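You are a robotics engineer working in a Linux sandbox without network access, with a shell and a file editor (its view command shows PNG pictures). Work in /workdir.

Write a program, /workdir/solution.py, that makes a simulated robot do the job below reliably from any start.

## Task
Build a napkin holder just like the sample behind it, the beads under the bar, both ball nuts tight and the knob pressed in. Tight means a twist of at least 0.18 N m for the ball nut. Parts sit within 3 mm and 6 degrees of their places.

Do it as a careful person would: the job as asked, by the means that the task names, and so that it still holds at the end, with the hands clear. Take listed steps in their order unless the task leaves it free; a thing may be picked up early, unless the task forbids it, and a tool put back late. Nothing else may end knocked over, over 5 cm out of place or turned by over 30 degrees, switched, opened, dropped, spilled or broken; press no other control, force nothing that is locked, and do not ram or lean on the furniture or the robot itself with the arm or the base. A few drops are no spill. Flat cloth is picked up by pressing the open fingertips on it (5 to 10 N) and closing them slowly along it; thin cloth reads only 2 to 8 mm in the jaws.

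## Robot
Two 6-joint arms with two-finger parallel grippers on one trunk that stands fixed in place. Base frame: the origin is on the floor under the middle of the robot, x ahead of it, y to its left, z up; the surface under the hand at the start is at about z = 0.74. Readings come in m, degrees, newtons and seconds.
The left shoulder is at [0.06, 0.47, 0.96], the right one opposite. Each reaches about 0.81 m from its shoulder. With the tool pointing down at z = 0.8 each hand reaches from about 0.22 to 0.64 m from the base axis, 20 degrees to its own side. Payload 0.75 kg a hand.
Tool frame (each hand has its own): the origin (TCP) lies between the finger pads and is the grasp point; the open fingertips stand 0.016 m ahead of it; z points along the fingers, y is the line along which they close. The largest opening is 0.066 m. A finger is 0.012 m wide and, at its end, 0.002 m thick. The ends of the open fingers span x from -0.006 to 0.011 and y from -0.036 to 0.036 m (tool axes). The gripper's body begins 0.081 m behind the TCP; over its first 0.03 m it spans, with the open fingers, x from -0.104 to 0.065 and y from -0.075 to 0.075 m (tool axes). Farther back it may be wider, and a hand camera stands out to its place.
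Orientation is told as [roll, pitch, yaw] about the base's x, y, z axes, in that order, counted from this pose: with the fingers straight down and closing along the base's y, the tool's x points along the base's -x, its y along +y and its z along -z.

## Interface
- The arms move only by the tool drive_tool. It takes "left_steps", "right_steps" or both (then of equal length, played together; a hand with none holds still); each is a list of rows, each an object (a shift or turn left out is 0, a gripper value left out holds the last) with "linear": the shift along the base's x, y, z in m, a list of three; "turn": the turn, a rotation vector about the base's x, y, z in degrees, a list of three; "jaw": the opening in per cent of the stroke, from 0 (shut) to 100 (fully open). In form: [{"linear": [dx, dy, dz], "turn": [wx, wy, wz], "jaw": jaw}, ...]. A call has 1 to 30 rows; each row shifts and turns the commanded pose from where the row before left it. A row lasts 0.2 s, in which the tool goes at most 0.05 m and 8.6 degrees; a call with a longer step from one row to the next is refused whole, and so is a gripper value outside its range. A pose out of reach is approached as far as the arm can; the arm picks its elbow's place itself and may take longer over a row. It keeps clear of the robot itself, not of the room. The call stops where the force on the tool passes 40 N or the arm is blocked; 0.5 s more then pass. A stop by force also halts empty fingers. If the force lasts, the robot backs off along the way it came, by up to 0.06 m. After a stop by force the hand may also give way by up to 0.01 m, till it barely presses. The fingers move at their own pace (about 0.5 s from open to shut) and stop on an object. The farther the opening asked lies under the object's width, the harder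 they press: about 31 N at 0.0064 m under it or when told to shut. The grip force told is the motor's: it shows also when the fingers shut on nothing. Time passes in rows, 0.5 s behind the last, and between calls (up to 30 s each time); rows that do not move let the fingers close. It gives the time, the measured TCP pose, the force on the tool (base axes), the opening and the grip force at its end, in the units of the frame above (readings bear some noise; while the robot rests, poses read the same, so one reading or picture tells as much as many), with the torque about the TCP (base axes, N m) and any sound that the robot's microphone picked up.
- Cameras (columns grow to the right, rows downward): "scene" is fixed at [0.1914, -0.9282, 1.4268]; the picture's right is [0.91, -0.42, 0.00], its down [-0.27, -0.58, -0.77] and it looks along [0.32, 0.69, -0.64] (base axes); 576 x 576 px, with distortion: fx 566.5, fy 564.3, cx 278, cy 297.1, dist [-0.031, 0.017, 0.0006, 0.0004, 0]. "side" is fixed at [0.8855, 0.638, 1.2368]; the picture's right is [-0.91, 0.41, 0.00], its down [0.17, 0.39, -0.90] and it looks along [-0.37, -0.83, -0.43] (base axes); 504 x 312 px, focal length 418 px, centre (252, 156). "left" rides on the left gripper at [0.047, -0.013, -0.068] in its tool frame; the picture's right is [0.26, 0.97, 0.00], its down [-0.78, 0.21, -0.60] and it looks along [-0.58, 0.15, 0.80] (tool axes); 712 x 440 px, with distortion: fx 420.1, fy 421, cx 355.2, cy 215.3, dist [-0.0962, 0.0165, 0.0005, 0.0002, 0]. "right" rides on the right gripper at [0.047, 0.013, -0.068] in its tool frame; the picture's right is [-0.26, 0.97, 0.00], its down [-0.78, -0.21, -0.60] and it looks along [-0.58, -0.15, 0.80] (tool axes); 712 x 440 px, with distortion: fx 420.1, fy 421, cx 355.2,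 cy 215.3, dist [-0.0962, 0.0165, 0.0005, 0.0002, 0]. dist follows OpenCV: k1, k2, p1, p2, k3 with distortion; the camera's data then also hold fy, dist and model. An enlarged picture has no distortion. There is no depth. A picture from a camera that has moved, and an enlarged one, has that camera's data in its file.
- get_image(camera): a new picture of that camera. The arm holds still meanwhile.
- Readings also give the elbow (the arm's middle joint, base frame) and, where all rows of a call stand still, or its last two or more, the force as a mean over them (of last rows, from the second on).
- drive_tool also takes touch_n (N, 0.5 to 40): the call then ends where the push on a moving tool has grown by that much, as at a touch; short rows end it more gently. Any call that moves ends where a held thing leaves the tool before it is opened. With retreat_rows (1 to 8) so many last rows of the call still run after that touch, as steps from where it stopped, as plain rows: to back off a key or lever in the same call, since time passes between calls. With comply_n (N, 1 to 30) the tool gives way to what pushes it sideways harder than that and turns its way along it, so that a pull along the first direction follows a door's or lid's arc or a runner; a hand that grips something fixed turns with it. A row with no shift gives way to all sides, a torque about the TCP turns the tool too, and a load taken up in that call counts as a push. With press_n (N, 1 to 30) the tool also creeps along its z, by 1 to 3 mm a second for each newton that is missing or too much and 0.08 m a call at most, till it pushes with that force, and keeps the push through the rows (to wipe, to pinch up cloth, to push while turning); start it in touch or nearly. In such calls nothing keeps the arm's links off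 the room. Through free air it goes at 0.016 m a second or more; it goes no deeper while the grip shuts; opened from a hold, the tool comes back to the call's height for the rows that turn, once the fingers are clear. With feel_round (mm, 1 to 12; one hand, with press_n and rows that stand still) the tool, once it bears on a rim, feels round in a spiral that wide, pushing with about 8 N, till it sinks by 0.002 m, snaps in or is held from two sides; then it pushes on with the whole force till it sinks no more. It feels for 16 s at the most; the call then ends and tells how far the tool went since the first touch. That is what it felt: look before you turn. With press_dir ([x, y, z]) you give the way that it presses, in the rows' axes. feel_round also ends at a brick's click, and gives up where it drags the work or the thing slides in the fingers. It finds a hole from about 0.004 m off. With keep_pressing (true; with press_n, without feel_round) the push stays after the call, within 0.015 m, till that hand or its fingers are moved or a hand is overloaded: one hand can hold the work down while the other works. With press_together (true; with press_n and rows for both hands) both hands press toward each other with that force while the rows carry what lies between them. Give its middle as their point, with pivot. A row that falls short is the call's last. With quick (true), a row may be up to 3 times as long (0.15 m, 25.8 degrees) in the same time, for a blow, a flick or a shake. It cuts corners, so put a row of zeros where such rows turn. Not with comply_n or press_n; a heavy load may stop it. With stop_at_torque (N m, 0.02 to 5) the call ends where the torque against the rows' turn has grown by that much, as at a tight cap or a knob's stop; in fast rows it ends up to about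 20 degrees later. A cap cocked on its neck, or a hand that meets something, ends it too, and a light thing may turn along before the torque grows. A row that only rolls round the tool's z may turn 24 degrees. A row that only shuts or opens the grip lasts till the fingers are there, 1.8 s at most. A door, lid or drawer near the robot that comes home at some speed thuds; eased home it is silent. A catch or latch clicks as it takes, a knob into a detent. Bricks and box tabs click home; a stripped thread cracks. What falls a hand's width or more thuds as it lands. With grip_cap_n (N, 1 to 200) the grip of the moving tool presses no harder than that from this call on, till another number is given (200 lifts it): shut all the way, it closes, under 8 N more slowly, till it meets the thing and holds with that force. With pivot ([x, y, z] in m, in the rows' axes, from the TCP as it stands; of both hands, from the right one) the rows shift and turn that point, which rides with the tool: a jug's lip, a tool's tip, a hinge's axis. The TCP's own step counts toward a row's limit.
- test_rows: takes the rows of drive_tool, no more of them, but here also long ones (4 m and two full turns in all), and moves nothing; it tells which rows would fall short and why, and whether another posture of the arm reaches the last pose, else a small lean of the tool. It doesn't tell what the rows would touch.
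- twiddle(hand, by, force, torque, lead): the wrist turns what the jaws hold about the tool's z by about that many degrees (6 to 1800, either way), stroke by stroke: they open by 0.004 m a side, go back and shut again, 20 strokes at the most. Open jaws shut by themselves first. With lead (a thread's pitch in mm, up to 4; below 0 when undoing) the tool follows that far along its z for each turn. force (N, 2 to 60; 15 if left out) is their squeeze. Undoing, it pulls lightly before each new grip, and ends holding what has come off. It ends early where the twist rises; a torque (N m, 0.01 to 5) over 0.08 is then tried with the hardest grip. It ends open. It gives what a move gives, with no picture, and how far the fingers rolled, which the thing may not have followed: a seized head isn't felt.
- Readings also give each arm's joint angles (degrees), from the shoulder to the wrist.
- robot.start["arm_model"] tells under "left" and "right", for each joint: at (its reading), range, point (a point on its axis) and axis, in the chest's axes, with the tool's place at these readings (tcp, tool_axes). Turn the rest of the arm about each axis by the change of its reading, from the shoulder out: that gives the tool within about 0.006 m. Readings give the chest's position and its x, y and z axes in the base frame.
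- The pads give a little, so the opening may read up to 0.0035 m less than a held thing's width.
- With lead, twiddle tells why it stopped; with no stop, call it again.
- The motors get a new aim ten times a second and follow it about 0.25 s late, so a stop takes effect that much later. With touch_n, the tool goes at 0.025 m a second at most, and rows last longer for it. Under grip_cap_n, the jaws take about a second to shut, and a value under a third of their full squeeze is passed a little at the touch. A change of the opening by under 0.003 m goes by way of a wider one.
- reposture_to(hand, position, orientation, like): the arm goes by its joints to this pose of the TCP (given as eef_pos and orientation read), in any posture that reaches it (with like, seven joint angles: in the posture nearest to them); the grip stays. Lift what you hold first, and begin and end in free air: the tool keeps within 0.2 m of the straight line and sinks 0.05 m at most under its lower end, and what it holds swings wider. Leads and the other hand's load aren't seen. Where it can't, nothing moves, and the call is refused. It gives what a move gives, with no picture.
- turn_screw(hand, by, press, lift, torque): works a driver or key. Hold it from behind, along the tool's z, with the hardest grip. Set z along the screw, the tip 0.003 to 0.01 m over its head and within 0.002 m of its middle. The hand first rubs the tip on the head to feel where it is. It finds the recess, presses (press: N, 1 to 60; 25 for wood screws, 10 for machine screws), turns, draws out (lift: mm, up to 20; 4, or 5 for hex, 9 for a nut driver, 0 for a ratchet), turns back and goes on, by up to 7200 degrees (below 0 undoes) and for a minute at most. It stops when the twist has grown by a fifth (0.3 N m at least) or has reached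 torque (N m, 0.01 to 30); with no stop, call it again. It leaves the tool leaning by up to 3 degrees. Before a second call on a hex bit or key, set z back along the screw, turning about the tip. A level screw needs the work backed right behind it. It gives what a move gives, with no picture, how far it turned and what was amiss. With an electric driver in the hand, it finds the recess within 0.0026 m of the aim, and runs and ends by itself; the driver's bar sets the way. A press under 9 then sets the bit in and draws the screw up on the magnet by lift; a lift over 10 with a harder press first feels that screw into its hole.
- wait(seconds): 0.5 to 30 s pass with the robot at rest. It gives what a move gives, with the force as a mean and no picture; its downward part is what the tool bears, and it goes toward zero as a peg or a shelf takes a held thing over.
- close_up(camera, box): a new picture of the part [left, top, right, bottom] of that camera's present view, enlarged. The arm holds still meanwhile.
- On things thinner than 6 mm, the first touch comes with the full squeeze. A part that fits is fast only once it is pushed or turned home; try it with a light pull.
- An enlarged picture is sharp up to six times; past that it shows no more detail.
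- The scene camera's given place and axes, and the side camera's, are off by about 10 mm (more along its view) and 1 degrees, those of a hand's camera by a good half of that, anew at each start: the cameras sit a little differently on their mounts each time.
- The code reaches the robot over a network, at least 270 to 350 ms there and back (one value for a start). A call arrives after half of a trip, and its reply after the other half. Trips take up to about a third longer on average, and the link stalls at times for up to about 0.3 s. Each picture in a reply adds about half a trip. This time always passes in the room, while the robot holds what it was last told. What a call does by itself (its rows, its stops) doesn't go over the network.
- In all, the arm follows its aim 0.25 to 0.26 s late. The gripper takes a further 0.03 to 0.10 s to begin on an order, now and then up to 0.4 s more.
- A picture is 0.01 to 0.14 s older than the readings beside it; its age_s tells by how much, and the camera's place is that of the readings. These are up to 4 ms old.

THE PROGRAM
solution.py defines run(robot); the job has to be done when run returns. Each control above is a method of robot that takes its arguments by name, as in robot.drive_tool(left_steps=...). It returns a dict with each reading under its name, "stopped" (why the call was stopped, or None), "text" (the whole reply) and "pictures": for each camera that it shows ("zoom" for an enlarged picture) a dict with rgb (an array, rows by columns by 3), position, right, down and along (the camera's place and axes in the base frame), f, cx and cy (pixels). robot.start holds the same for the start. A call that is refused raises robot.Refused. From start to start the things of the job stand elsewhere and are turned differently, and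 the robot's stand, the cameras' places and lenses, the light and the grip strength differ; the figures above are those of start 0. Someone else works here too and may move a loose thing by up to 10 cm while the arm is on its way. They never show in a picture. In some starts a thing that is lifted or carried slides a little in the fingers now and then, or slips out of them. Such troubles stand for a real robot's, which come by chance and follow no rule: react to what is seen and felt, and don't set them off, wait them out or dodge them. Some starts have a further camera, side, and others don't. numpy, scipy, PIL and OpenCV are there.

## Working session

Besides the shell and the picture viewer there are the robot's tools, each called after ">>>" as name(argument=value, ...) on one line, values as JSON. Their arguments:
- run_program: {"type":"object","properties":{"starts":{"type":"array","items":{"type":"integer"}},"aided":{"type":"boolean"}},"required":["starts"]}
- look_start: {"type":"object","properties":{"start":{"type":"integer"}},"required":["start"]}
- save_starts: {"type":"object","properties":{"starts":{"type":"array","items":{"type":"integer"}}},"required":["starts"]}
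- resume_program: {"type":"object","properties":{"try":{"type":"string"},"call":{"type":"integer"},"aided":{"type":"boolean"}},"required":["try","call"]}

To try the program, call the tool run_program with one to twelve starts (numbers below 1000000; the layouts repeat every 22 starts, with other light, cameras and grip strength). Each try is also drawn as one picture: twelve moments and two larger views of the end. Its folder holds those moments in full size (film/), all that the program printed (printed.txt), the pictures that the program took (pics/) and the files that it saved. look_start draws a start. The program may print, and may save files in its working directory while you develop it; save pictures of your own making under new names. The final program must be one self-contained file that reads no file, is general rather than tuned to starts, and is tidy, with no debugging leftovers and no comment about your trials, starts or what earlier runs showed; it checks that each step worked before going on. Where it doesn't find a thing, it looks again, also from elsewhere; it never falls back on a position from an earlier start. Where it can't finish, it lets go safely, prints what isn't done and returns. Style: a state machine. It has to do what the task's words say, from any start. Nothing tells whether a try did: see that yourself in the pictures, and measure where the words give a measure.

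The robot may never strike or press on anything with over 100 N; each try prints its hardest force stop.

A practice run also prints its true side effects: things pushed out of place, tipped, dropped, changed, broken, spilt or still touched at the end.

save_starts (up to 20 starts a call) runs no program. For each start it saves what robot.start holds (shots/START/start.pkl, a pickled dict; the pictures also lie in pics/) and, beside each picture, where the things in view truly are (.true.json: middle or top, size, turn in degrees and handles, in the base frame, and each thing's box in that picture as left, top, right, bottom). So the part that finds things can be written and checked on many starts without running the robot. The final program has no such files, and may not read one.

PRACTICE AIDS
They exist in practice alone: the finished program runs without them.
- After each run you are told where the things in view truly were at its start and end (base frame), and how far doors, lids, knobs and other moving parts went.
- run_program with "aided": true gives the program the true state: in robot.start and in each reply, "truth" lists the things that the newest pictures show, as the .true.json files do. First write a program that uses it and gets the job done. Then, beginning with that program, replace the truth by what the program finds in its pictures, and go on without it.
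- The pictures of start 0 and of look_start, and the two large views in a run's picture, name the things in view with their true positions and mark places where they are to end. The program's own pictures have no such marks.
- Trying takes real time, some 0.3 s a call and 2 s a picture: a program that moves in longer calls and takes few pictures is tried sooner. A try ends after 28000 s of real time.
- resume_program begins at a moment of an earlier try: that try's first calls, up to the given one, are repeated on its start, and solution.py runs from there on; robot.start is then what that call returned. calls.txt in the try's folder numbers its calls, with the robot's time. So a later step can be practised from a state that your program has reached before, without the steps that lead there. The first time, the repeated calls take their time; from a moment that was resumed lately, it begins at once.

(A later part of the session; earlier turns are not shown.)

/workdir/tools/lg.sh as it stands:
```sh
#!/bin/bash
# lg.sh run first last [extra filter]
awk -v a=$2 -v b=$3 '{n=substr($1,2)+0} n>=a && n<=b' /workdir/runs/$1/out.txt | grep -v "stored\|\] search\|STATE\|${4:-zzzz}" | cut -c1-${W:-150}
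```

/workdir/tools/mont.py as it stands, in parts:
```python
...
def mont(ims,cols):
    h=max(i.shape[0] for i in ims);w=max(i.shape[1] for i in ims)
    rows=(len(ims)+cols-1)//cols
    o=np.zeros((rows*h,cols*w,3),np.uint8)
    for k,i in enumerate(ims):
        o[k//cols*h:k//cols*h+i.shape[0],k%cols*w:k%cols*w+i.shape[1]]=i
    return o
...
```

>>> run_program(starts=[6600,6608,6612,6616,6618,6620,6621,6603,6605,6607,6614,6615])

```text
start 6600: the program ran to its end; ended at 1845 s after 931 calls; force stops 0; side effects: none; picture: runs/030_start6600/film.png
truly, at the start (base frame, m): holder base middle [0.503, -0.184, 0.796], turned 0.0 degrees; teal bead middle [0.406, 0.175, 0.762], turned -89.0 degrees; teal bead middle [0.407, 0.119, 0.762], turned -89.0 degrees; teal weight bar middle [0.623, -0.475, 0.762], turned -13.0 degrees; name plate middle [0.623, 0.095, 0.774], turned -89.0 degrees; dark spindle middle [0.551, 0.178, 0.786], turned -89.0 degrees; dark spindle middle [0.554, 0.01, 0.786], turned -89.0 degrees; dark spindle middle [0.482, 0.12, 0.786], turned -89.0 degrees; dark spindle middle [0.483, 0.064, 0.786], turned -89.0 degrees; pale spindle middle [0.552, 0.122, 0.786], turned -89.0 degrees; pale spindle middle [0.553, 0.066, 0.786], turned -89.0 degrees; pale spindle middle [0.481, 0.176, 0.786], turned -89.0 degrees; pale spindle middle [0.484, 0.008, 0.786], turned -89.0 degrees; top rail middle [0.32, -0.289, 0.746], turned 76.0 degrees; top rail middle [0.451, -0.606, 0.76], turned -104.0 degrees; brass collar middle [0.392, -0.061, 0.744], turned 93.0 degrees
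truly, at the end (base frame, m): holder base middle [0.444, -0.2, 0.796], turned -7.0 degrees; teal bead middle [0.365, -0.19, 0.766], turned -96.0 degrees; teal bead middle [0.523, -0.211, 0.766], turned -67.0 degrees; teal weight bar middle [0.444, -0.2, 0.778], turned -7.0 degrees; name plate middle [0.435, -0.27, 0.778], turned 173.0 degrees; dark spindle middle [0.372, -0.131, 0.79], turned -90.0 degrees; dark spindle middle [0.357, -0.249, 0.79], turned 8.0 degrees; dark spindle middle [0.531, -0.151, 0.79], turned -172.0 degrees; dark spindle middle [0.515, -0.27, 0.79], turned -37.0 degrees; pale spindle middle [0.368, -0.159, 0.79], turned -73.0 degrees; pale spindle middle [0.527, -0.18, 0.79], turned -142.0 degrees; pale spindle middle [0.519, -0.241, 0.79], turned -82.0 degrees; pale spindle middle [0.361, -0.22, 0.79], turned 128.0 degrees; top rail middle [0.364, -0.19, 0.826], turned 83.0 degrees; top rail middle [0.523, -0.211, 0.826], turned 83.0 degrees; brass collar middle [0.523, -0.21, 0.836], turned 116.0 degrees
the bar cannot be put there as it is held

start 6608: the program ran to its end; ended at 2251 s after 1137 calls; force stops 0; side effects: none; picture: runs/030_start6608/film.png
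truly, at the start (base frame, m): holder base middle [0.554, 0.019, 0.796], turned -89.0 degrees; teal bead middle [0.43, 0.345, 0.762], turned -86.0 degrees; teal bead middle [0.439, 0.275, 0.762], turned 15.0 degrees; teal weight bar middle [0.637, -0.254, 0.762], turned -78.0 degrees; name plate middle [0.65, 0.277, 0.774], turned -86.0 degrees; dark spindle middle [0.574, 0.356, 0.786], turned -86.0 degrees; dark spindle middle [0.586, 0.188, 0.786], turned -86.0 degrees; dark spindle middle [0.508, 0.295, 0.786], turned -86.0 degrees; dark spindle middle [0.512, 0.239, 0.786], turned -86.0 degrees; pale spindle middle [0.578, 0.3, 0.786], turned -86.0 degrees; pale spindle middle [0.582, 0.244, 0.786], turned -86.0 degrees; pale spindle middle [0.504, 0.351, 0.786], turned -86.0 degrees; pale spindle middle [0.517, 0.183, 0.786], turned -86.0 degrees; top rail middle [0.711, -0.242, 0.746], turned 88.0 degrees; top rail middle [0.539, -0.275, 0.762], turned 7.0 degrees; brass collar middle [0.699, 0.371, 0.744], turned 21.0 degrees
truly, at the end (base frame, m): holder base middle [0.455, -0.032, 0.796], turned -13.0 degrees; teal bead middle [0.533, -0.051, 0.766], turned 64.0 degrees; teal bead middle [0.378, -0.014, 0.766], turned 75.0 degrees; teal weight bar middle [0.454, -0.033, 0.778], turned -13.0 degrees; name plate middle [0.439, -0.1, 0.778], turned -13.0 degrees; dark spindle middle [0.519, -0.109, 0.79], turned 8.0 degrees; dark spindle middle [0.391, 0.044, 0.79], turned -59.0 degrees; dark spindle middle [0.364, -0.073, 0.79], turned 28.0 degrees; dark spindle middle [0.546, 0.007, 0.79], turned 2.0 degrees; pale spindle middle [0.37, -0.044, 0.79], turned 2.0 degrees; pale spindle middle [0.384, 0.016, 0.79], turned -118.0 degrees; pale spindle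 middle [0.54, -0.02, 0.79], turned -28.0 degrees; pale spindle middle [0.526, -0.081, 0.79], turned -148.0 degrees; top rail middle [0.533, -0.05, 0.826], turned 77.0 degrees; top rail middle [0.377, -0.014, 0.826], turned 76.0 degrees; brass collar middle [0.533, -0.05, 0.836], turned 33.0 degrees

start 6612: the program ran to its end; ended at 2522 s after 1288 calls; force stops 0; side effects: none; picture: runs/030_start6612/film.png
truly, at the start (base frame, m): holder base middle [0.459, -0.047, 0.796], turned 80.0 degrees; teal bead middle [0.47, 0.294, 0.762], turned -92.0 degrees; teal bead middle [0.469, 0.238, 0.762], turned -92.0 degrees; teal weight bar middle [0.709, -0.337, 0.76], turned -9.0 degrees; name plate middle [0.683, 0.203, 0.774], turned -92.0 degrees; dark spindle middle [0.615, 0.289, 0.786], turned -92.0 degrees; dark spindle middle [0.61, 0.121, 0.786], turned -92.0 degrees; dark spindle middle [0.544, 0.236, 0.786], turned -92.0 degrees; dark spindle middle [0.542, 0.18, 0.786], turned -92.0 degrees; pale spindle middle [0.613, 0.233, 0.786], turned -92.0 degrees; pale spindle middle [0.612, 0.177, 0.786], turned -92.0 degrees; pale spindle middle [0.545, 0.292, 0.786], turned -92.0 degrees; pale spindle middle [0.54, 0.124, 0.786], turned -92.0 degrees; top rail middle [0.562, -0.468, 0.761], turned 91.0 degrees; top rail middle [0.498, -0.395, 0.762], turned 79.0 degrees; brass collar middle [0.599, 0.358, 0.744], turned -73.0 degrees
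truly, at the end (base frame, m): holder base middle [0.47, -0.096, 0.796], turned 128.0 degrees; teal bead middle [0.518, -0.159, 0.766], turned -24.0 degrees; teal bead middle [0.421, -0.033, 0.766], turned 124.0 degrees; teal weight bar middle [0.469, -0.097, 0.778], turned -53.0 degrees; name plate middle [0.525, -0.054, 0.778], turned -53.0 degrees; dark spindle middle [0.471, -0.196, 0.79], turned 172.0 degrees; dark spindle middle [0.566, -0.123, 0.79], turned -67.0 degrees; dark spindle middle [0.469, 0.004, 0.79], turned -157.0 degrees; dark spindle middle [0.374, -0.069, 0.79], turned -127.0 degrees; pale spindle middle [0.544, -0.141, 0.79], turned -170.0 degrees; pale spindle middle [0.397, -0.051, 0.79], turned -82.0 degrees; pale spindle middle [0.494, -0.179, 0.79], turned -117.0 degrees; pale spindle middle [0.446, -0.014, 0.79], turned -157.0 degrees; top rail middle [0.519, -0.16, 0.826], turned -142.0 degrees; top rail middle [0.422, -0.032, 0.826], turned 37.0 degrees; brass collar middle [0.421, -0.032, 0.836], turned -133.0 degrees
a collar is not where it was
the fingers did not get down beside the pale spindle
the left hand cannot get there
the name plate does not go in
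the name plate is not in its place
a name plate is not where it was

start 6616: the program ran to its end; ended at 1630 s after 825 calls; force stops 0; side effects: none; picture: runs/030_start6616/film.png
truly, at the start (base frame, m): holder base middle [0.467, -0.163, 0.796], turned -77.0 degrees; teal bead middle [0.335, 0.235, 0.762], turned -88.0 degrees; teal bead middle [0.338, 0.179, 0.762], turned -88.0 degrees; teal weight bar middle [0.526, -0.413, 0.762], turned -88.0 degrees; name plate middle [0.554, 0.159, 0.774], turned -88.0 degrees; dark spindle middle [0.48, 0.24, 0.786], turned -88.0 degrees; dark spindle middle [0.487, 0.072, 0.786], turned -88.0 degrees; dark spindle middle [0.413, 0.182, 0.786], turned -88.0 degrees; dark spindle middle [0.415, 0.126, 0.786], turned -88.0 degrees; pale spindle middle [0.482, 0.184, 0.786], turned -88.0 degrees; pale spindle middle [0.485, 0.128, 0.786], turned -88.0 degrees; pale spindle middle [0.41, 0.238, 0.786], turned -88.0 degrees; pale spindle middle [0.417, 0.07, 0.786], turned -88.0 degrees; top rail middle [0.593, -0.372, 0.751], turned 94.0 degrees; top rail middle [0.319, -0.592, 0.746], turned -144.0 degrees; brass collar middle [0.398, 0.004, 0.744], turned 174.0 degrees
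truly, at the end (base frame, m): holder base middle [0.456, -0.164, 0.796], turned -81.0 degrees; teal bead middle [0.444, -0.085, 0.766], turned 145.0 degrees; teal bead middle [0.469, -0.242, 0.766], turned -65.0 degrees; teal weight bar middle [0.456, -0.163, 0.778], turned -81.0 degrees; name plate middle [0.387, -0.175, 0.778], turned 99.0 degrees; dark spindle middle [0.385, -0.095, 0.79], turned -80.0 degrees; dark spindle middle [0.41, -0.252, 0.79], turned -26.0 degrees; dark spindle middle [0.503, -0.075, 0.79], turned -6.0 degrees; dark spindle middle [0.529, -0.233, 0.79], turned -52.0 degrees; pale spindle middle [0.5, -0.237, 0.79], turned -24.0 degrees; pale spindle middle [0.413, -0.09, 0.79], turned -96.0 degrees; pale spindle middle [0.474, -0.08, 0.79], turned -6.0 degrees; pale spindle middle [0.439, -0.248, 0.79], turned -127.0 degrees; top rail middle [0.47, -0.242, 0.826], turned 10.0 degrees; top rail middle [0.444, -0.085, 0.826], turned -171.0 degrees; brass collar middle [0.469, -0.242, 0.836], turned -143.0 degrees
the rack is not where it was
the rack is not where it was

start 6618: the program ran to its end; ended at 1561 s after 777 calls; force stops 0; side effects: none; picture: runs/030_start6618/film.png
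truly, at the start (base frame, m): holder base middle [0.38, -0.099, 0.796], turned 5.0 degrees; teal bead middle [0.265, 0.253, 0.762], turned -78.0 degrees; teal bead middle [0.283, 0.194, 0.762], turned -90.0 degrees; teal weight bar middle [0.653, -0.444, 0.757], turned -78.0 degrees; name plate middle [0.497, 0.165, 0.774], turned -90.0 degrees; dark spindle middle [0.428, 0.249, 0.786], turned -90.0 degrees; dark spindle middle [0.427, 0.081, 0.786], turned -90.0 degrees; dark spindle middle [0.358, 0.194, 0.786], turned -90.0 degrees; dark spindle middle [0.357, 0.138, 0.786], turned -90.0 degrees; pale spindle middle [0.428, 0.193, 0.786], turned -90.0 degrees; pale spindle middle [0.427, 0.137, 0.786], turned -90.0 degrees; pale spindle middle [0.358, 0.25, 0.786], turned -90.0 degrees; pale spindle middle [0.357, 0.082, 0.786], turned -90.0 degrees; top rail middle [0.541, -0.394, 0.762], turned 88.0 degrees; top rail middle [0.456, -0.428, 0.762], turned 63.0 degrees; brass collar middle [0.547, 0.258, 0.744], turned 145.0 degrees
truly, at the end (base frame, m): holder base middle [0.371, -0.1, 0.796], turned 2.0 degrees; teal bead middle [0.45, -0.097, 0.766], turned -106.0 degrees; teal bead middle [0.291, -0.103, 0.766], turned 141.0 degrees; teal weight bar middle [0.37, -0.101, 0.778], turned 2.0 degrees; name plate middle [0.373, -0.17, 0.778], turned 2.0 degrees; dark spindle middle [0.288, -0.044, 0.79], turned -162.0 degrees; dark spindle middle [0.293, -0.163, 0.79], turned -163.0 degrees; dark spindle middle [0.448, -0.038, 0.79], turned -29.0 degrees; dark spindle middle [0.452, -0.158, 0.79], turned -64.0 degrees; pale spindle middle [0.29, -0.072, 0.79], turned -122.0 degrees; pale spindle middle [0.452, -0.129, 0.79], turned -52.0 degrees;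 pale spindle middle [0.449, -0.067, 0.79], turned -44.0 degrees; pale spindle middle [0.292, -0.134, 0.79], turned -67.0 degrees; top rail middle [0.29, -0.103, 0.826], turned 92.0 degrees; top rail middle [0.45, -0.098, 0.826], turned 92.0 degrees; brass collar middle [0.45, -0.098, 0.836], turned 172.0 degrees
a ball nut is not where it was

start 6620: the program ran to its end; ended at 2006 s after 1012 calls; force stops 0; side effects: none; picture: runs/030_start6620/film.png
truly, at the start (base frame, m): holder base middle [0.507, -0.21, 0.796], turned -85.0 degrees; teal bead middle [0.334, 0.161, 0.762], turned -91.0 degrees; teal bead middle [0.346, 0.115, 0.762], turned 59.0 degrees; teal weight bar middle [0.636, -0.497, 0.756], turned -134.0 degrees; name plate middle [0.548, 0.074, 0.774], turned -91.0 degrees; dark spindle middle [0.479, 0.159, 0.786], turned -91.0 degrees; dark spindle middle [0.477, -0.009, 0.786], turned -91.0 degrees; dark spindle middle [0.408, 0.104, 0.786], turned -91.0 degrees; dark spindle middle [0.408, 0.048, 0.786], turned -91.0 degrees; pale spindle middle [0.478, 0.103, 0.786], turned -91.0 degrees; pale spindle middle [0.478, 0.047, 0.786], turned -91.0 degrees; pale spindle middle [0.409, 0.16, 0.786], turned -91.0 degrees; pale spindle middle [0.407, -0.008, 0.786], turned -91.0 degrees; top rail middle [0.383, -0.293, 0.746], turned 87.0 degrees; top rail middle [0.367, -0.627, 0.751], turned 0.0 degrees; brass collar middle [0.624, 0.082, 0.744], turned 154.0 degrees
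truly, at the end (base frame, m): holder base middle [0.381, -0.102, 0.796], turned 165.0 degrees; teal bead middle [0.304, -0.082, 0.766], turned -154.0 degrees; teal bead middle [0.457, -0.123, 0.766], turned -91.0 degrees; teal weight bar middle [0.38, -0.103, 0.778], turned 165.0 degrees; name plate middle [0.399, -0.035, 0.778], turned 165.0 degrees; dark spindle middle [0.473, -0.065, 0.79], turned -151.0 degrees; dark spindle middle [0.288, -0.139, 0.79], turned 150.0 degrees; dark spindle middle [0.443, -0.181, 0.79], turned -180.0 degrees; dark spindle middle [0.319, -0.024, 0.79], turned 88.0 degrees; pale spindle middle [0.45, -0.153, 0.79], turned 122.0 degrees; pale spindle middle [0.312, -0.051, 0.79], turned 120.0 degrees; pale spindle middle [0.466, -0.093, 0.79], turned 124.0 degrees; pale spindle middle [0.296, -0.111, 0.79], turned 89.0 degrees; top rail middle [0.458, -0.124, 0.826], turned -105.0 degrees; top rail middle [0.304, -0.081, 0.826], turned -105.0 degrees; brass collar middle [0.304, -0.081, 0.836], turned 118.0 degrees
the bar slipped out of the fingers
stopped in row 1 (right hand): the held thing left the tool; the commanded pose is now the measured one
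the fingers did not close on the rail

start 6621: the program ran to its end; ended at 1526 s after 760 calls; force stops 0; side effects: none; picture: runs/030_start6621/film.png
truly, at the start (base frame, m): holder base middle [0.429, -0.132, 0.796], turned 9.0 degrees; teal bead middle [0.307, 0.201, 0.762], turned -89.0 degrees; teal bead middle [0.309, 0.145, 0.762], turned -89.0 degrees; teal weight bar middle [0.555, -0.436, 0.76], turned 146.0 degrees; name plate middle [0.524, 0.122, 0.774], turned -89.0 degrees; dark spindle middle [0.452, 0.204, 0.786], turned -89.0 degrees; dark spindle middle [0.456, 0.036, 0.786], turned -89.0 degrees; dark spindle middle [0.383, 0.147, 0.786], turned -89.0 degrees; dark spindle middle [0.385, 0.091, 0.786], turned -89.0 degrees; pale spindle middle [0.453, 0.148, 0.786], turned -89.0 degrees; pale spindle middle [0.455, 0.092, 0.786], turned -89.0 degrees; pale spindle middle [0.382, 0.203, 0.786], turned -89.0 degrees; pale spindle middle [0.386, 0.035, 0.786], turned -89.0 degrees; top rail middle [0.434, -0.43, 0.762], turned -87.0 degrees; top rail middle [0.393, -0.579, 0.758], turned 87.0 degrees; brass collar middle [0.294, -0.196, 0.744], turned 146.0 degrees
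truly, at the end (base frame, m): holder base middle [0.407, -0.135, 0.796], turned 7.0 degrees; teal bead middle [0.328, -0.144, 0.766], turned 107.0 degrees; teal bead middle [0.486, -0.125, 0.766], turned -53.0 degrees; teal weight bar middle [0.406, -0.136, 0.778], turned -173.0 degrees; name plate middle [0.416, -0.204, 0.778], turned -173.0 degrees; dark spindle middle [0.32, -0.085, 0.79], turned -161.0 degrees; dark spindle middle [0.335, -0.204, 0.79], turned -138.0 degrees; dark spindle middle [0.48, -0.066, 0.79], turned 172.0 degrees; dark spindle middle [0.494, -0.185, 0.79], turned -81.0 degrees; pale spindle middle [0.324, -0.113, 0.79], turned -178.0 degrees; pale spindle middle [0.49, -0.156, 0.79], turned -53.0 degrees; pale spindle middle [0.483, -0.095, 0.79], turned 109.0 degrees; pale spindle middle [0.331, -0.175, 0.79], turned 143.0 degrees; top rail middle [0.327, -0.144, 0.826], turned 98.0 degrees; top rail middle [0.487, -0.125, 0.826], turned -83.0 degrees; brass collar middle [0.487, -0.126, 0.836], turned 95.0 degrees

start 6603: the program ran to its end; ended at 2151 s after 1050 calls; force stops 0; side effects: nh ball0 on the floor; picture: runs/030_start6603/film.png
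truly, at the start (base frame, m): holder base middle [0.495, -0.128, 0.796], turned 0.0 degrees; teal bead middle [0.425, 0.211, 0.762], turned 100.0 degrees; teal bead middle [0.411, 0.139, 0.762], turned -91.0 degrees; teal weight bar middle [0.584, -0.45, 0.762], turned -98.0 degrees; name plate middle [0.625, 0.106, 0.774], turned -91.0 degrees; dark spindle middle [0.557, 0.192, 0.786], turned -91.0 degrees; dark spindle middle [0.553, 0.024, 0.786], turned -91.0 degrees; dark spindle middle [0.486, 0.137, 0.786], turned -91.0 degrees; dark spindle middle [0.484, 0.081, 0.786], turned -91.0 degrees; pale spindle middle [0.555, 0.136, 0.786], turned -91.0 degrees; pale spindle middle [0.554, 0.08, 0.786], turned -91.0 degrees; pale spindle middle [0.487, 0.193, 0.786], turned -91.0 degrees; pale spindle middle [0.483, 0.025, 0.786], turned -91.0 degrees; top rail middle [0.431, -0.357, 0.762], turned 82.0 degrees; top rail middle [0.325, -0.382, 0.746], turned 82.0 degrees; brass collar middle [0.552, -0.016, 0.748], turned -180.0 degrees
truly, at the end (base frame, m): holder base middle [0.413, -0.152, 0.796], turned -3.0 degrees; teal bead middle [0.492, -0.156, 0.766], turned 52.0 degrees; teal bead middle [0.333, -0.148, 0.766], turned 152.0 degrees; teal weight bar middle [0.412, -0.152, 0.778], turned 178.0 degrees; name plate middle [0.409, -0.222, 0.778], turned 177.0 degrees; dark spindle middle [0.336, -0.088, 0.79], turned -108.0 degrees; dark spindle middle [0.33, -0.208, 0.79], turned 14.0 degrees; dark spindle middle [0.495, -0.096, 0.79], turned -172.0 degrees; dark spindle middle [0.489, -0.216, 0.79], turned 21.0 degrees; pale spindle middle [0.335, -0.117, 0.79], turned -144.0 degrees; pale spindle middle [0.494, -0.125, 0.79], turned 162.0 degrees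; pale spindle middle [0.491, -0.187, 0.79], turned -78.0 degrees; pale spindle middle [0.332, -0.179, 0.79], turned 135.0 degrees; top rail middle [0.493, -0.156, 0.826], turned 87.0 degrees; top rail middle [0.334, -0.148, 0.826], turned 87.0 degrees; brass collar middle [0.333, -0.148, 0.836], turned 53.0 degrees
the ball nut is not on its rod
the ball nut slipped out of the fingers
a ball nut is nowhere to be seen
a ball nut is nowhere to be seen
Not done: ball nut, knob

start 6605: the program ran to its end; ended at 2117 s after 1061 calls; force stops 0; side effects: none; picture: runs/030_start6605/film.png
truly, at the start (base frame, m): holder base middle [0.5, -0.107, 0.796], turned -73.0 degrees; teal bead middle [0.365, 0.233, 0.762], turned -85.0 degrees; teal bead middle [0.37, 0.178, 0.762], turned -85.0 degrees; teal weight bar middle [0.675, -0.38, 0.746], turned 89.0 degrees; name plate middle [0.586, 0.169, 0.774], turned -85.0 degrees; dark spindle middle [0.509, 0.247, 0.786], turned -85.0 degrees; dark spindle middle [0.524, 0.079, 0.786], turned -85.0 degrees; dark spindle middle [0.444, 0.184, 0.786], turned -85.0 degrees; dark spindle middle [0.45, 0.129, 0.786], turned -85.0 degrees; pale spindle middle [0.514, 0.191, 0.786], turned -85.0 degrees; pale spindle middle [0.519, 0.135, 0.786], turned -85.0 degrees; pale spindle middle [0.439, 0.24, 0.786], turned -85.0 degrees; pale spindle middle [0.455, 0.073, 0.786], turned -85.0 degrees; top rail middle [0.512, -0.323, 0.762], turned 174.0 degrees; top rail middle [0.475, -0.53, 0.746], turned 5.0 degrees; brass collar middle [0.363, -0.149, 0.744], turned 115.0 degrees
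truly, at the end (base frame, m): holder base middle [0.453, -0.116, 0.796], turned -55.0 degrees; teal bead middle [0.498, -0.181, 0.766], turned -109.0 degrees; teal bead middle [0.408, -0.05, 0.766], turned -138.0 degrees; teal weight bar middle [0.453, -0.116, 0.778], turned 125.0 degrees; name plate middle [0.395, -0.156, 0.778], turned 125.0 degrees; dark spindle middle [0.457, -0.016, 0.79], turned -133.0 degrees; dark spindle middle [0.358, -0.084, 0.79], turned -100.0 degrees; dark spindle middle [0.547, -0.147, 0.79], turned -113.0 degrees; dark spindle middle [0.449, -0.215, 0.79], turned -11.0 degrees; pale spindle middle [0.382, -0.068, 0.79], turned -127.0 degrees; pale spindle middle [0.524, -0.164, 0.79], turned -160.0 degrees; pale spindle middle [0.433, -0.032, 0.79], turned -40.0 degrees; pale spindle middle [0.473, -0.199, 0.79], turned -97.0 degrees; top rail middle [0.407, -0.05, 0.826], turned -145.0 degrees; top rail middle [0.498, -0.182, 0.826], turned 35.0 degrees; brass collar middle [0.498, -0.181, 0.836], turned 26.0 degrees
a collar is not where it was
the bar slipped out of the fingers
the fingers did not close on the bar
the rail slipped out of the fingers
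stopped in row 1 (right hand): the held thing left the tool; the commanded pose is now the measured one
the rail slipped out of the fingers

start 6607: the program ran to its end; ended at 1698 s after 872 calls; force stops 0; side effects: none; picture: runs/030_start6607/film.png
truly, at the start (base frame, m): holder base middle [0.39, -0.135, 0.796], turned -156.0 degrees; teal bead middle [0.351, 0.183, 0.762], turned -76.0 degrees; teal bead middle [0.344, 0.148, 0.762], turned -87.0 degrees; teal weight bar middle [0.581, -0.421, 0.762], turned -98.0 degrees; name plate middle [0.561, 0.13, 0.774], turned -87.0 degrees; dark spindle middle [0.486, 0.211, 0.786], turned -87.0 degrees; dark spindle middle [0.495, 0.043, 0.786], turned -87.0 degrees; dark spindle middle [0.419, 0.151, 0.786], turned -87.0 degrees; dark spindle middle [0.422, 0.095, 0.786], turned -87.0 degrees; pale spindle middle [0.489, 0.155, 0.786], turned -87.0 degrees; pale spindle middle [0.492, 0.099, 0.786], turned -87.0 degrees; pale spindle middle [0.417, 0.207, 0.786], turned -87.0 degrees; pale spindle middle [0.425, 0.039, 0.786], turned -87.0 degrees; top rail middle [0.639, -0.497, 0.746], turned 80.0 degrees; top rail middle [0.413, -0.551, 0.746], turned -11.0 degrees; brass collar middle [0.305, 0.085, 0.76], turned 96.0 degrees
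truly, at the end (base frame, m): holder base middle [0.371, -0.148, 0.796], turned -164.0 degrees; teal bead middle [0.294, -0.17, 0.766], turned -59.0 degrees; teal bead middle [0.447, -0.126, 0.766], turned -24.0 degrees; teal weight bar middle [0.37, -0.148, 0.778], turned -164.0 degrees; name plate middle [0.352, -0.081, 0.778], turned -164.0 degrees; dark spindle middle [0.277, -0.112, 0.79], turned -138.0 degrees; dark spindle middle [0.464, -0.184, 0.79], turned -69.0 degrees; dark spindle middle [0.431, -0.069, 0.79], turned -149.0 degrees; dark spindle middle [0.31, -0.227, 0.79], turned -32.0 degrees; pale spindle middle [0.456, -0.156, 0.79], turned -119.0 degrees; pale spindle middle [0.285, -0.14, 0.79], turned -133.0 degrees; pale spindle middle [0.439, -0.097, 0.79], turned -149.0 degrees; pale spindle middle [0.302, -0.199, 0.79], turned 151.0 degrees; top rail middle [0.294, -0.17, 0.826], turned -74.0 degrees; top rail middle [0.447, -0.126, 0.826], turned 107.0 degrees; brass collar middle [0.447, -0.126, 0.836], turned 141.0 degrees
the knob slipped out of the fingers
the fingers did not close on the knob
the fingers did not close on the knob
the fingers did not close on the knob

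start 6614: the program ran to its end; ended at 2016 s after 1030 calls; force stops 0; side effects: none; picture: runs/030_start6614/film.png
truly, at the start (base frame, m): holder base middle [0.436, -0.099, 0.796], turned -82.0 degrees; teal bead middle [0.338, 0.274, 0.762], turned 70.0 degrees; teal bead middle [0.32, 0.186, 0.762], turned 31.0 degrees; teal weight bar middle [0.561, -0.427, 0.762], turned -94.0 degrees; name plate middle [0.536, 0.16, 0.774], turned -94.0 degrees; dark spindle middle [0.473, 0.25, 0.786], turned -94.0 degrees; dark spindle middle [0.46, 0.082, 0.786], turned -94.0 degrees; dark spindle middle [0.399, 0.199, 0.786], turned -94.0 degrees; dark spindle middle [0.395, 0.143, 0.786], turned -94.0 degrees; pale spindle middle [0.469, 0.194, 0.786], turned -94.0 degrees; pale spindle middle [0.464, 0.138, 0.786], turned -94.0 degrees; pale spindle middle [0.403, 0.255, 0.786], turned -94.0 degrees; pale spindle middle [0.39, 0.087, 0.786], turned -94.0 degrees; top rail middle [0.414, -0.255, 0.746], turned -178.0 degrees; top rail middle [0.449, -0.477, 0.762], turned -77.0 degrees; brass collar middle [0.262, 0.011, 0.744], turned 126.0 degrees
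truly, at the end (base frame, m): holder base middle [0.358, -0.043, 0.796], turned 168.0 degrees; teal bead middle [0.28, -0.027, 0.766], turned 179.0 degrees; teal bead middle [0.436, -0.059, 0.766], turned -56.0 degrees; teal weight bar middle [0.357, -0.043, 0.778], turned 168.0 degrees; name plate middle [0.372, 0.026, 0.778], turned 169.0 degrees; dark spindle middle [0.448, 0.0, 0.79], turned 124.0 degrees; dark spindle middle [0.291, 0.032, 0.79], turned -117.0 degrees; dark spindle middle [0.425, -0.117, 0.79], turned -176.0 degrees; dark spindle middle [0.268, -0.086, 0.79], turned -150.0 degrees; pale spindle middle [0.443, -0.029, 0.79], turned 154.0 degrees; pale spindle middle [0.273, -0.058, 0.79], turned 94.0 degrees; pale spindle middle [0.43, -0.089, 0.79], turned 153.0 degrees; pale spindle middle [0.286, 0.003, 0.79], turned 121.0 degrees; top rail middle [0.279, -0.028, 0.826], turned 79.0 degrees; top rail middle [0.437, -0.059, 0.826], turned -102.0 degrees; brass collar middle [0.437, -0.059, 0.836], turned -1.0 degrees
a collar is not where it was
a collar is not where it was

start 6615: the program ran to its end; ended at 3804 s after 1934 calls; force stops 0; side effects: none; picture: runs/030_start6615/film.png
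truly, at the start (base frame, m): holder base middle [0.402, -0.067, 0.796], turned -104.0 degrees; teal bead middle [0.359, 0.279, 0.762], turned -90.0 degrees; teal bead middle [0.359, 0.223, 0.762], turned -90.0 degrees; teal weight bar middle [0.525, -0.354, 0.762], turned -92.0 degrees; name plate middle [0.574, 0.195, 0.774], turned -90.0 degrees; dark spindle middle [0.504, 0.279, 0.786], turned -90.0 degrees; dark spindle middle [0.505, 0.111, 0.786], turned -90.0 degrees; dark spindle middle [0.434, 0.223, 0.786], turned -90.0 degrees; dark spindle middle [0.434, 0.167, 0.786], turned -90.0 degrees; pale spindle middle [0.504, 0.223, 0.786], turned -90.0 degrees; pale spindle middle [0.504, 0.167, 0.786], turned -90.0 degrees; pale spindle middle [0.434, 0.279, 0.786], turned -90.0 degrees; pale spindle middle [0.435, 0.111, 0.786], turned -90.0 degrees; top rail middle [0.464, -0.271, 0.762], turned 64.0 degrees; top rail middle [0.564, -0.368, 0.762], turned -93.0 degrees; brass collar middle [0.31, 0.255, 0.748], turned 90.0 degrees
truly, at the end (base frame, m): holder base middle [0.325, -0.12, 0.796], turned -99.0 degrees; teal bead middle [0.313, -0.199, 0.766], turned -178.0 degrees; teal bead middle [0.337, -0.042, 0.766], turned -163.0 degrees; teal weight bar middle [0.324, -0.121, 0.778], turned -99.0 degrees; name plate middle [0.256, -0.109, 0.778], turned -99.0 degrees; dark spindle middle [0.396, -0.05, 0.79], turned 36.0 degrees; dark spindle middle [0.253, -0.19, 0.79], turned -173.0 degrees; dark spindle middle [0.277, -0.032, 0.79], turned -83.0 degrees; dark spindle middle [0.372, -0.208, 0.79], turned 6.0 degrees; pale spindle middle [0.282, -0.195, 0.79], turned 127.0 degrees; pale spindle middle [0.367, -0.045, 0.79], turned -68.0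 degrees; pale spindle middle [0.343, -0.204, 0.79], turned -24.0 degrees; pale spindle middle [0.307, -0.037, 0.79], turned -146.0 degrees; top rail middle [0.337, -0.041, 0.826], turned -9.0 degrees; top rail middle [0.313, -0.199, 0.826], turned 172.0 degrees; brass collar middle [0.313, -0.199, 0.836], turned -126.0 degrees
the base is not where it was
the pale spindle does not go in
the base is not where it was
the dark spindle does not go in
the dark spindle does not go in
the base is not where it was
the pale spindle does not go in
the pale spindle does not go in
a rail is not where it was
the fingers did not get down beside the collar
the fingers do not come to stand about the ball nut
a ball nut is not where it was
```

```bash
cd /workdir; cp solution.py bak/solution_030.py; grep -n -E "TROUBLE|MOVE ball|nut |twist|WRENCH" runs/030_start6603/out.txt | cut -d: -f2- | cut -c1-170 | head -70
```

```text
[38] search ball nut (1.0, array([ 391.63, -475.85,  768.5 ]), array([ 0., -0.,  1.]))
[38] search ball nut (1.0, array([ 397.4 , -348.88,  768.51]), array([ 0., -0.,  1.]))
[778] MOVE ball nut right 0.0/0.0 True [ 0.39 -0.48  0.77] [ 0.51 -0.16  0.85]
[781] refind ball nut 0.99 0.99/64 [ 1.19  0.06  0.08 -0.01  0.    0.04]
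[789] hold ball nut [(0.93, 44)] [ 0.77  0.12 -0.49  0.   -0.   -0.  ]
[791] hold ball nut [(0.93, 44)] [ 0.31  0.11 -0.38  0.   -0.   -0.  ]
[801] nut 0.95/64 [ 0.58 -0.03  6.23] in hand [ 1.22 -0.1   6.35]
[803] twist False q6 162 [-0.03 -0.04  0.07] [-4.9 -5.2  0.2] w 23.0
[806] nut 0.92/64 [ 0.73 -1.93  5.26] in hand [-0.55  1.73  7.8 ]
[808] twist False q6 162 [0.07 0.09 0.06] [-2.9 -3.4  0.2] w 22.6
[811] nut 0.32/64 [ 2.79 -2.99  2.48] in hand [-1.94 -1.42 11.53]
[811] TROUBLE the ball nut is not on its rod
[829] search ball nut (0.45, array([ 294.02, -235.27,  752.5 ]), array([0., 0., 1.]))
[829] search ball nut (0.45, array([ 294.02, -235.27,  752.5 ]), array([0., 0., 1.]))
[831] inspect ball nut 0.17 0.43/31 [-0.14 -0.24 -2.62 -0.11 -0.06  0.  ]
[831] inspect ball nut 0.90 0.91/55 [ 0.39  0.03  2.72 -0.27  0.36  0.  ]
[834] nut 0.92/64 [1.87 0.52 4.02] in hand [ 0.04  2.45 39.8 ]
[839] nut 0.87/66 [ 0.57 -0.1   4.31] in hand [-0.83  0.64  4.03]
[841] nut 0.89/66 [0.03 0.06 4.31] in hand [-0.77  0.57  3.97]
[843] twist False q6 162 [-0.05 -0.05  0.05] [-3.6 -3.6 -0.5] w 23.3
[846] nut 0.90/65 [ 0.77 -0.81  3.47] in hand [-1.77 -0.86  9.09]
[848] twist False q6 162 [ 0.01 -0.12  0.1 ] [-3.7 -4.7 -0.7] w 23.6
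[851] nut 0.90/64 [ 4.15 -2.34  2.64] in hand [1.55 3.1  9.07]
[857] nut 0.80/66 [-0.42 -0.15  2.64] in hand [0.32 1.29 5.22]
[859] twist False q6 161 [ 0.07 -0.12  0.05] [-4.9 -4.   0.3] w 23.9
[862] nut 0.89/64 [1.36 0.4  1.65] in hand [1.58 0.46 7.46]
[864] twist True q6 98 [-0.16  0.24 -0.13] [0.9 1.1 0. ] w 22.9
[867] nut 0.87/59 [0.41 1.48 1.37] in hand [ 3.46 -2.32  6.28]
[877] nut 0.88/66 [-0.16  0.16  1.35] in hand [ 0.29 -0.15  4.99]
[889] WRENCH 6 0.184 idle 0.064 grip 22.5 [0.06 0.09 0.07 0.14 0.12 0.19 0.14 0.22 0.22 0.18] [ 0.5 -2.7  3.4]
[894] inspect ball nut 0.88 0.88/64 [ 0.16 -0.3  -0.03  0.22  0.12  0.  ]
[894] CHECK ball nut -0.0
[897] MOVE ball nut right 0.0/0.0 True [ 0.4  -0.35  0.77] [ 0.34 -0.15  0.85]
[899] refind ball nut 0.91 1.00/64 [ 8.15 -4.69  0.31 -0.01  0.    0.03]
[909] TROUBLE the ball nut slipped out of the fingers
[925] search ball nut (0.59, array([ 292.32, -233.02,  752.51]), array([-0., -0.,  1.]))
[925] search ball nut (0.59, array([ 292.32, -233.02,  752.51]), array([-0., -0.,  1.]))
[927] inspect ball nut 0.00 0.00/0 [0. 0. 0. 0. 0. 0.]
[927] search ball nut (0.49, array([ 509.04, -227.42,  752.52]), array([-0., -0.,  1.]))
[927] search ball nut (0.49, array([ 509.04, -227.42,  752.52]), array([-0., -0.,  1.]))
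[930] inspect ball nut 0.00 0.00/0 [0. 0. 0. 0. 0. 0.]
[930] search ball nut (0.4, array([624.28, 136.1 , 768.17]), array([-0.,  0.,  1.]))
[930] search ball nut (0.4, array([624.28, 136.1 , 768.17]), array([-0.,  0.,  1.]))
[933] inspect ball nut 0.06 0.21/12 [-0.05  0.15  3.05 -0.11 -0.04  0.  ]
[933] search ball nut (0.4, array([ 278.56, -168.83,  752.61]), array([ 0., -0.,  1.]))
[933] search ball nut (0.4, array([ 278.56, -168.83,  752.61]), array([ 0., -0.,  1.]))
[935] inspect ball nut 0.00 0.00/0 [0. 0. 0. 0. 0. 0.]
[935] search ball nut (0.34, array([ 471.15, -566.29,  752.59]), array([-0., -0.,  1.]))
[935] search ball nut (0.34, array([ 471.15, -566.29,  752.59]), array([-0., -0.,  1.]))
[937] inspect ball nut 0.00 0.00/0 [0. 0. 0. 0. 0. 0.]
[937] search ball nut (0.46, array([ 508.95, -227.26,  752.5 ]), array([-0.,  0.,  1.]))
[937] search ball nut (0.46, array([ 508.95, -227.26,  752.5 ]), array([-0.,  0.,  1.]))
[939] inspect ball nut 0.11 0.29/54 [-0.41  0.1  -1.65 -0.1  -0.36 -0.  ]
[939] search ball nut (0.4, array([ 329.72, -181.12,  772.12]), array([0., 0., 1.]))
[939] search ball nut (0.4, array([ 329.72, -181.12,  772.12]), array([0., 0., 1.]))
[941] inspect ball nut 0.00 0.00/0 [0. 0. 0. 0. 0. 0.]
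[941] search ball nut (0.45, array([ 298.79, -313.54,  752.51]), array([0., 0., 1.]))
[941] search ball nut (0.45, array([ 298.79, -313.54,  752.51]), array([0., 0., 1.]))
[943] inspect ball nut 0.00 0.00/0 [0. 0. 0. 0. 0. 0.]
[943] search ball nut (0.53, array([ 285.48, -578.55,  752.46]), array([0., 0., 1.]))
[943] search ball nut (0.53, array([ 285.48, -578.55,  752.46]), array([0., 0., 1.]))
[945] inspect ball nut 0.18 0.26/63 [ 0.15 -0.18 -0.94  0.42  0.48 -0.01]
[945] search ball nut (0.32, array([ 487.92, -178.63,  772.45]), array([0., 0., 1.]))
[945] search ball nut (0.32, array([ 487.92, -178.63,  772.45]), array([0., 0., 1.]))
[947] inspect ball nut 0.00 0.00/0 [0. 0. 0. 0. 0. 0.]
[947] search ball nut (0.12, array([ 509.25, -227.88,  752.52]), array([0., 0., 1.]))
[949] inspect ball nut 0.09 0.24/55 [ 0.68 -0.57 -0.5   0.41  0.49  0.  ]
[949] search ball nut (0.25, array([335.8 , -94.58, 772.48]), array([-0., -0.,  1.]))
[951] inspect ball nut 0.00 0.00/0 [0. 0. 0. 0. 0. 0.]
[951] search ball nut (0.29, array([ 651.02, -316.7 ,  752.73]), array([-0.,  0.,  1.]))
```

```bash
cd /workdir; W=200 tools/lg.sh 030_start6603 895 912; ls runs/030_start6603/pics | tail -200 | head -5; for r in runs/030_*; do echo $r; grep -h -B3 "slipped out" $r/out.txt | grep -v STATE | cut -c1-150; done
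```

```text
[897] look right base 0.87/1001/19 rack 0.94/164/1
[897] inspect name plate 0.87 0.89/85 [-0.4   0.13 -1.99  0.43 -0.79  0.35]
[897] CHECK name plate -2.0
[897] MOVE ball nut right 0.0/0.0 True [ 0.4  -0.35  0.77] [ 0.34 -0.15  0.85]
[897] go right [ 0.4  -0.35  0.81] room 24 1 1
[899] look right
[899] refind ball nut 0.91 1.00/64 [ 8.15 -4.69  0.31 -0.01  0.    0.03]
[900]   settle 0 [ 1.57 -0.87  1.21] [-0.01  0.1  -0.33]
[904]   settle 3 [-0.16  0.53  1.  ] [-0.18  0.15 -0.08]
[906] down [-0.86 -0.08  0.59  0.39 -0.14  0.08] [ 0.3 -0.2  2. ]
[907] grip 23.5 22.4 [-1.07 -0.48  0.12  0.29 -0.11  0.17] [-0.4  0.   2.1]
[908] lift [ 2.95  1.38 25.61  0.54 -0.46  0.1 ] [ 0.6  0.5 -2.9]
[908] go right [ 0.35 -0.15  0.88] room 16 3 1
[909]   ! right stopped in row 9 (right hand): the held thing left the tool; the commanded pose is now the measured one {'heard': 'thud', 'stopped in row 9 (right hand)': 'the held thing left the tool
[909] TROUBLE the ball nut slipped out of the fingers
[909] go right [ 0.26 -0.57  1.05] room 86 1 1
[910]   ! right None {'heard': 'thud'} [ 3.4 -0.8  0.6] w 0.1
495_left.json
495_left.png
497_left.json
497_left.png
506_left.json
runs/030_start6600
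runs/030_start6603
[908] go right [ 0.35 -0.15  0.88] room 16 3 1
[909]   ! right stopped in row 9 (right hand): the held thing left the tool; the commanded pose is now the measured one {'heard': 'thud', 'stopped in 
[909] TROUBLE the ball nut slipped out of the fingers
runs/030_start6605
[202] go right [ 0.46 -0.1   0.88] room 14 5 1
[203]   ! right stopped in row 9 (right hand): the held thing left the tool; the commanded pose is now the measured one {'stopped in row 9 (right hand
[203] TROUBLE the bar slipped out of the fingers
--
[646]   settle 4 [-0.9   0.32 -0.13] [0.04 0.25 0.18]
[647] down [ 2.   -0.19  0.64 -0.02 -0.46 -0.24] [ 1.  -0.6  1.9]
[648] grip 21.2 32.9 [ 1.21 -0.06  0.11  0.03 -0.36 -0.24] [-1.3  0.3  3.1]
[649] TROUBLE the rail slipped out of the fingers
--
[675] go right [ 0.42 -0.05  0.88] room 22 5 1
[676]   ! right stopped in row 8 (right hand): the held thing left the tool; the commanded pose is now the measured one {'stopped in row 8 (right hand
[676] TROUBLE the rail slipped out of the fingers
runs/030_start6607
[713] go right [ 0.38 -0.14  0.83] room 15 1 1
[714]   ! right stopped in row 8 (right hand): the held thing left the tool; the commanded pose is now the measured one {'stopped in row 8 (right hand
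[714] TROUBLE the knob slipped out of the fingers
runs/030_start6608
runs/030_start6612
runs/030_start6614
runs/030_start6615
runs/030_start6616
runs/030_start6618
runs/030_start6620
[101] down [-0.87  1.77 -0.96  0.15  0.2   0.15] [-0.3 -0.4  1.8]
[102] centred [ 3.04 -1.15  3.91 -0.09 -0.46  0.06] y -2.6 [-4.3  1.1 -0.9]
[103] grip 23.3 32.7 [ 2.93 -2.05  4.83 -0.32 -0.34 -0.01] [-5.6  0.6  0.4]
[104] TROUBLE the bar slipped out of the fingers
runs/030_start6621
```

View /workdir/runs/030_start6603/film.png

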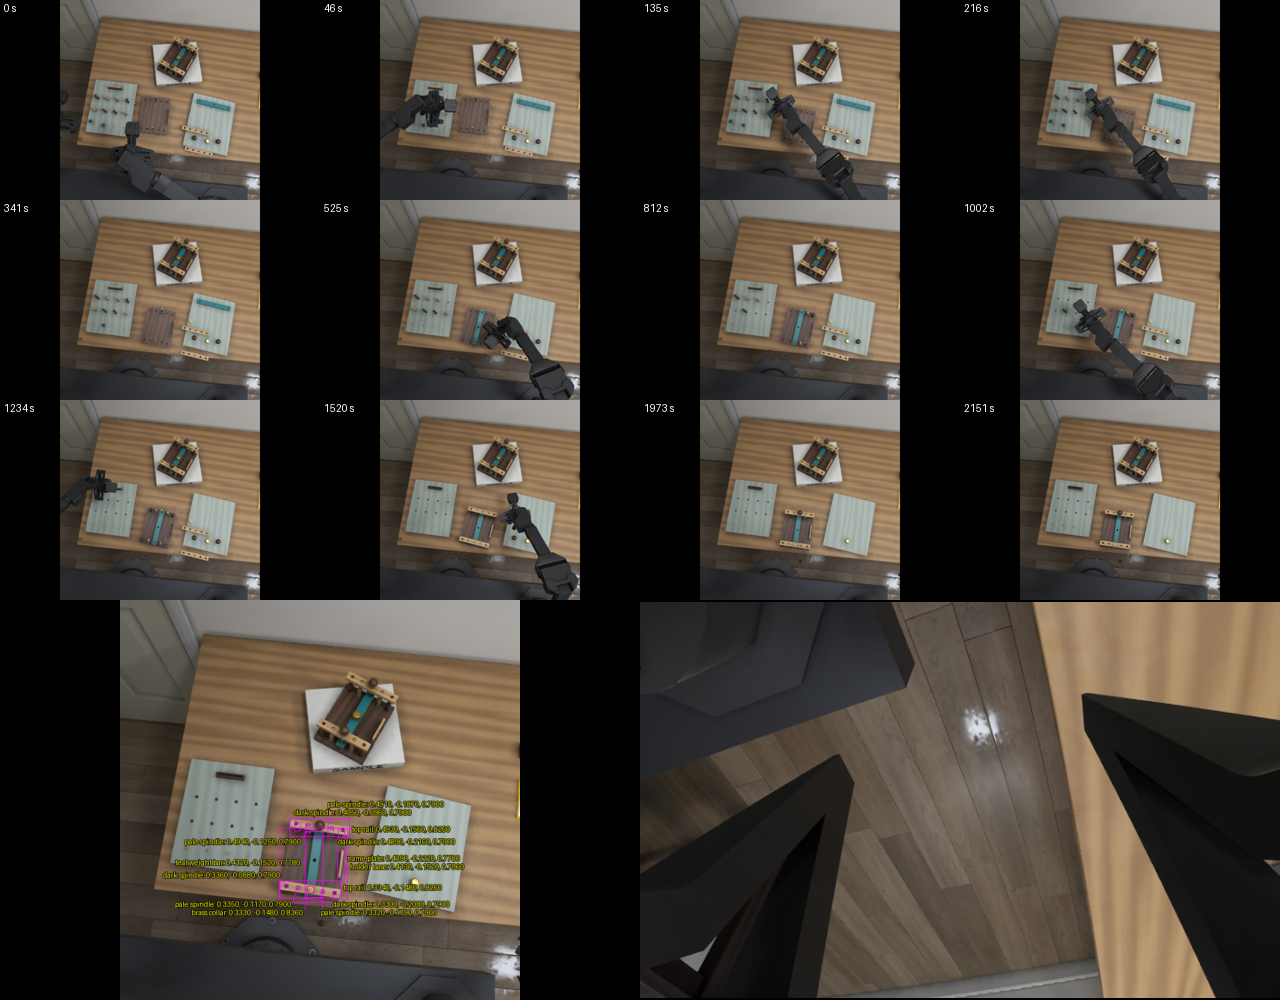

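```bash
cd /workdir; ls runs/030_start6600/film runs/030_start6600 | grep -v snap_ | head -40; cat tools/mont.py; for r in runs/030_*; do echo $r $(grep -h -E "WRENCH" $r/out.txt | awk '{print $4}') "|" $(grep -h -E "CHECK (ball|knob)" $r/out.txt | awk '{print $NF}') "| snaps" $(grep -c snap\' $r/out.txt) "| sways" $(grep -c "\] second" $r/out.txt) eased $(grep -c "\] eased" $r/out.txt); done
```

```text
runs/030_start6600:
calls.txt
film
film.png
log.pkl
out.txt
pics
printed.txt
solution.py

runs/030_start6600/film:
00_0s.png
01_45s.png
02_92s.png
03_178s.png
04_287s.png
05_441s.png
06_642s.png
07_792s.png
08_978s.png
09_1270s.png
10_1562s.png
11_1845s.png
import pickle,sys,numpy as np,cv2
def mont(ims,cols):
    h=max(i.shape[0] for i in ims);w=max(i.shape[1] for i in ims)
    rows=(len(ims)+cols-1)//cols
    o=np.zeros((rows*h,cols*w,3),np.uint8)
    for k,i in enumerate(ims):
        o[k//cols*h:k//cols*h+i.shape[0],k%cols*w:k%cols*w+i.shape[1]]=i
    return o
if __name__=='__main__':
    for g in range(4):
        ims=[]
        for s in range(g*6,g*6+6):
            p=pickle.load(open(f'shots/{s}/start.pkl','rb'))
            im=p['pictures']['scene']['rgb'][:,:,::-1].copy()
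            cv2.putText(im,str(s)+(' side' if 'side' in p['pictures'] else ''),(5,25),0,0.8,(0,255,255),2)
            ims.append(im)
        cv2.imwrite(f'view/scene{g}.png',mont(ims,3))
runs/030_start6600 0.158 0.228 0.192 | 0.3 -0.1 1.0 | snaps 1 | sways 12 eased 0
runs/030_start6603 0.184 | -0.0 | snaps 0 | sways 14 eased 1
runs/030_start6605 0.182 0.187 | 1.1 0.3 -0.9 1.2 1.3 | snaps 0 | sways 12 eased 0
runs/030_start6607 0.215 0.211 | 0.1 0.5 0.2 | snaps 1 | sways 13 eased 0
runs/030_start6608 0.210 0.202 | -0.5 0.9 -0.9 | snaps 1 | sways 12 eased 0
runs/030_start6612 0.210 0.179 0.219 | 1.1 0.5 0.5 | snaps 1 | sways 12 eased 0
runs/030_start6614 0.205 0.202 | 1.8 1.2 -0.8 | snaps 1 | sways 15 eased 0
runs/030_start6615 0.195 0.197 | 0.2 1.3 -1.3 | snaps 1 | sways 15 eased 1
runs/030_start6616 0.197 0.202 | 1.2 -0.1 -0.4 | snaps 1 | sways 12 eased 0
runs/030_start6618 0.223 0.195 | -0.1 -0.1 -0.7 | snaps 1 | sways 13 eased 0
runs/030_start6620 0.187 0.203 | 1.6 1.5 -0.7 | snaps 1 | sways 12 eased 0
runs/030_start6621 0.197 0.195 | 0.1 0.4 -1.4 | snaps 1 | sways 13 eased 0
```

```bash
cd /workdir; n=$(grep -m1 "MOVE knob" runs/030_start6605/out.txt | awk -F'[][]' '{print $2}'); W=170 tools/lg.sh 030_start6605 $n 2000 "\] go \|settle"; cat > tools/t_end.py <<'EOF'
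# end views of a run: the last hand picture of each start
import sys,glob,cv2,numpy as np
from mont import mont
ims=[]
for r in sorted(glob.glob('/workdir/runs/%s_*'%sys.argv[1])):
    f=sorted(glob.glob(r+'/pics/*_left.png')+glob.glob(r+'/pics/*_right.png'),key=lambda f:int(f.split('/')[-1].split('_')[0]))[-1]
    im=cv2.imread(f); im=np.ascontiguousarray((255*(im/255.)**0.7).astype(np.uint8)); im=cv2.resize(im,None,fx=0.7,fy=0.7,interpolation=cv2.INTER_AREA)
    cv2.putText(im,r.split('start')[-1],(5,22),0,0.7,(0,255,255),2); ims.append(im)
cv2.imwrite('/workdir/view/out.png',mont(ims,3))
EOF
cd tools; python3 t_end.py 030
```

```text
[1017] look right base 0.88/699/4
[1017] inspect ball nut 0.96 0.97/64 [ 0.18 -0.35  0.35  0.24  0.13 -0.01]
[1017] CHECK ball nut 0.3
[1017] MOVE knob right 0.0/0.0 True [ 0.38 -0.4   0.76] [ 0.45 -0.11  0.78]
[1020] look right
[1020] refind knob 0.94 0.95/70 [-2.27  1.8  -0.13 -0.15 -0.38  0.04]
[1025] down [-0.25  0.54 -0.21  0.03 -0.1  -0.  ] [ 1.3 -0.1  1.4]
[1026] grip 20.2 33.1 [-0.92  0.82 -0.22 -0.02  0.1  -0.  ] [-0.5 -0.5  3.6]
[1027] lift [ 2.22  1.34 24.29  0.02 -0.26  0.06] [ 0.6  0.2 -2.9]
[1029] look right base 0.88/230/2
[1029] hold knob [(0.91, 38)] [ 0.28 -0.16  0.19  0.96  0.21 -0.01]
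[1031] look right base 0.92/170/4
[1031] hold knob [(0.9, 37)] [-0.03 -0.04 -0.13  0.47 -0.89  0.  ]
[1033] sink [-0.36 -0.64 -3.83] [-0.2 -0.5  0.7] 0.0
[1034] in [ 0.04 -0.24  0.24 -0.06  0.09 -0.03] [-1.  -1.   0.5]
[1034] before [ 454.63 -109.6   812.06]
[1035] push [ 453.42 -110.28  810.14] [ 0.2  0.  17.6]
[1039] look right base 0.92/194/2
[1039] inspect knob 0.94 0.95/60 [-0.11 -0.69 -0.91  0.72 -0.34  0.  ]
[1039] CHECK knob -0.9
[1042] look right base 0.89/281/4
[1047] down [ 1.88  0.68  2.68  0.35 -0.35 -0.39] [-2.2 -1.3 10.8]
[1048] push [ 453.18 -110.25  823.63] [ 0.9  0.5 27.2]
[1051] look right base 0.91/254/2
[1051] inspect knob 0.82 0.85/64 [ 0.57  0.18  1.2   0.44 -0.59 -0.  ]
[1051] CHECK knob 1.2
[1053] look right base 0.90/308/4
[1056] down [ 0.27  0.54  0.71  0.14 -0.12  0.07] [ 0.6 -0.1  1.8]
[1057] push [ 452.11 -110.28  823.23] [ 3.3  2.4 24.3]
[1060] look right base 0.90/263/1
[1060] inspect knob 0.91 0.92/62 [ 0.4   0.22  1.27  0.09 -0.43 -0.01]
[1060] CHECK knob 1.3
```

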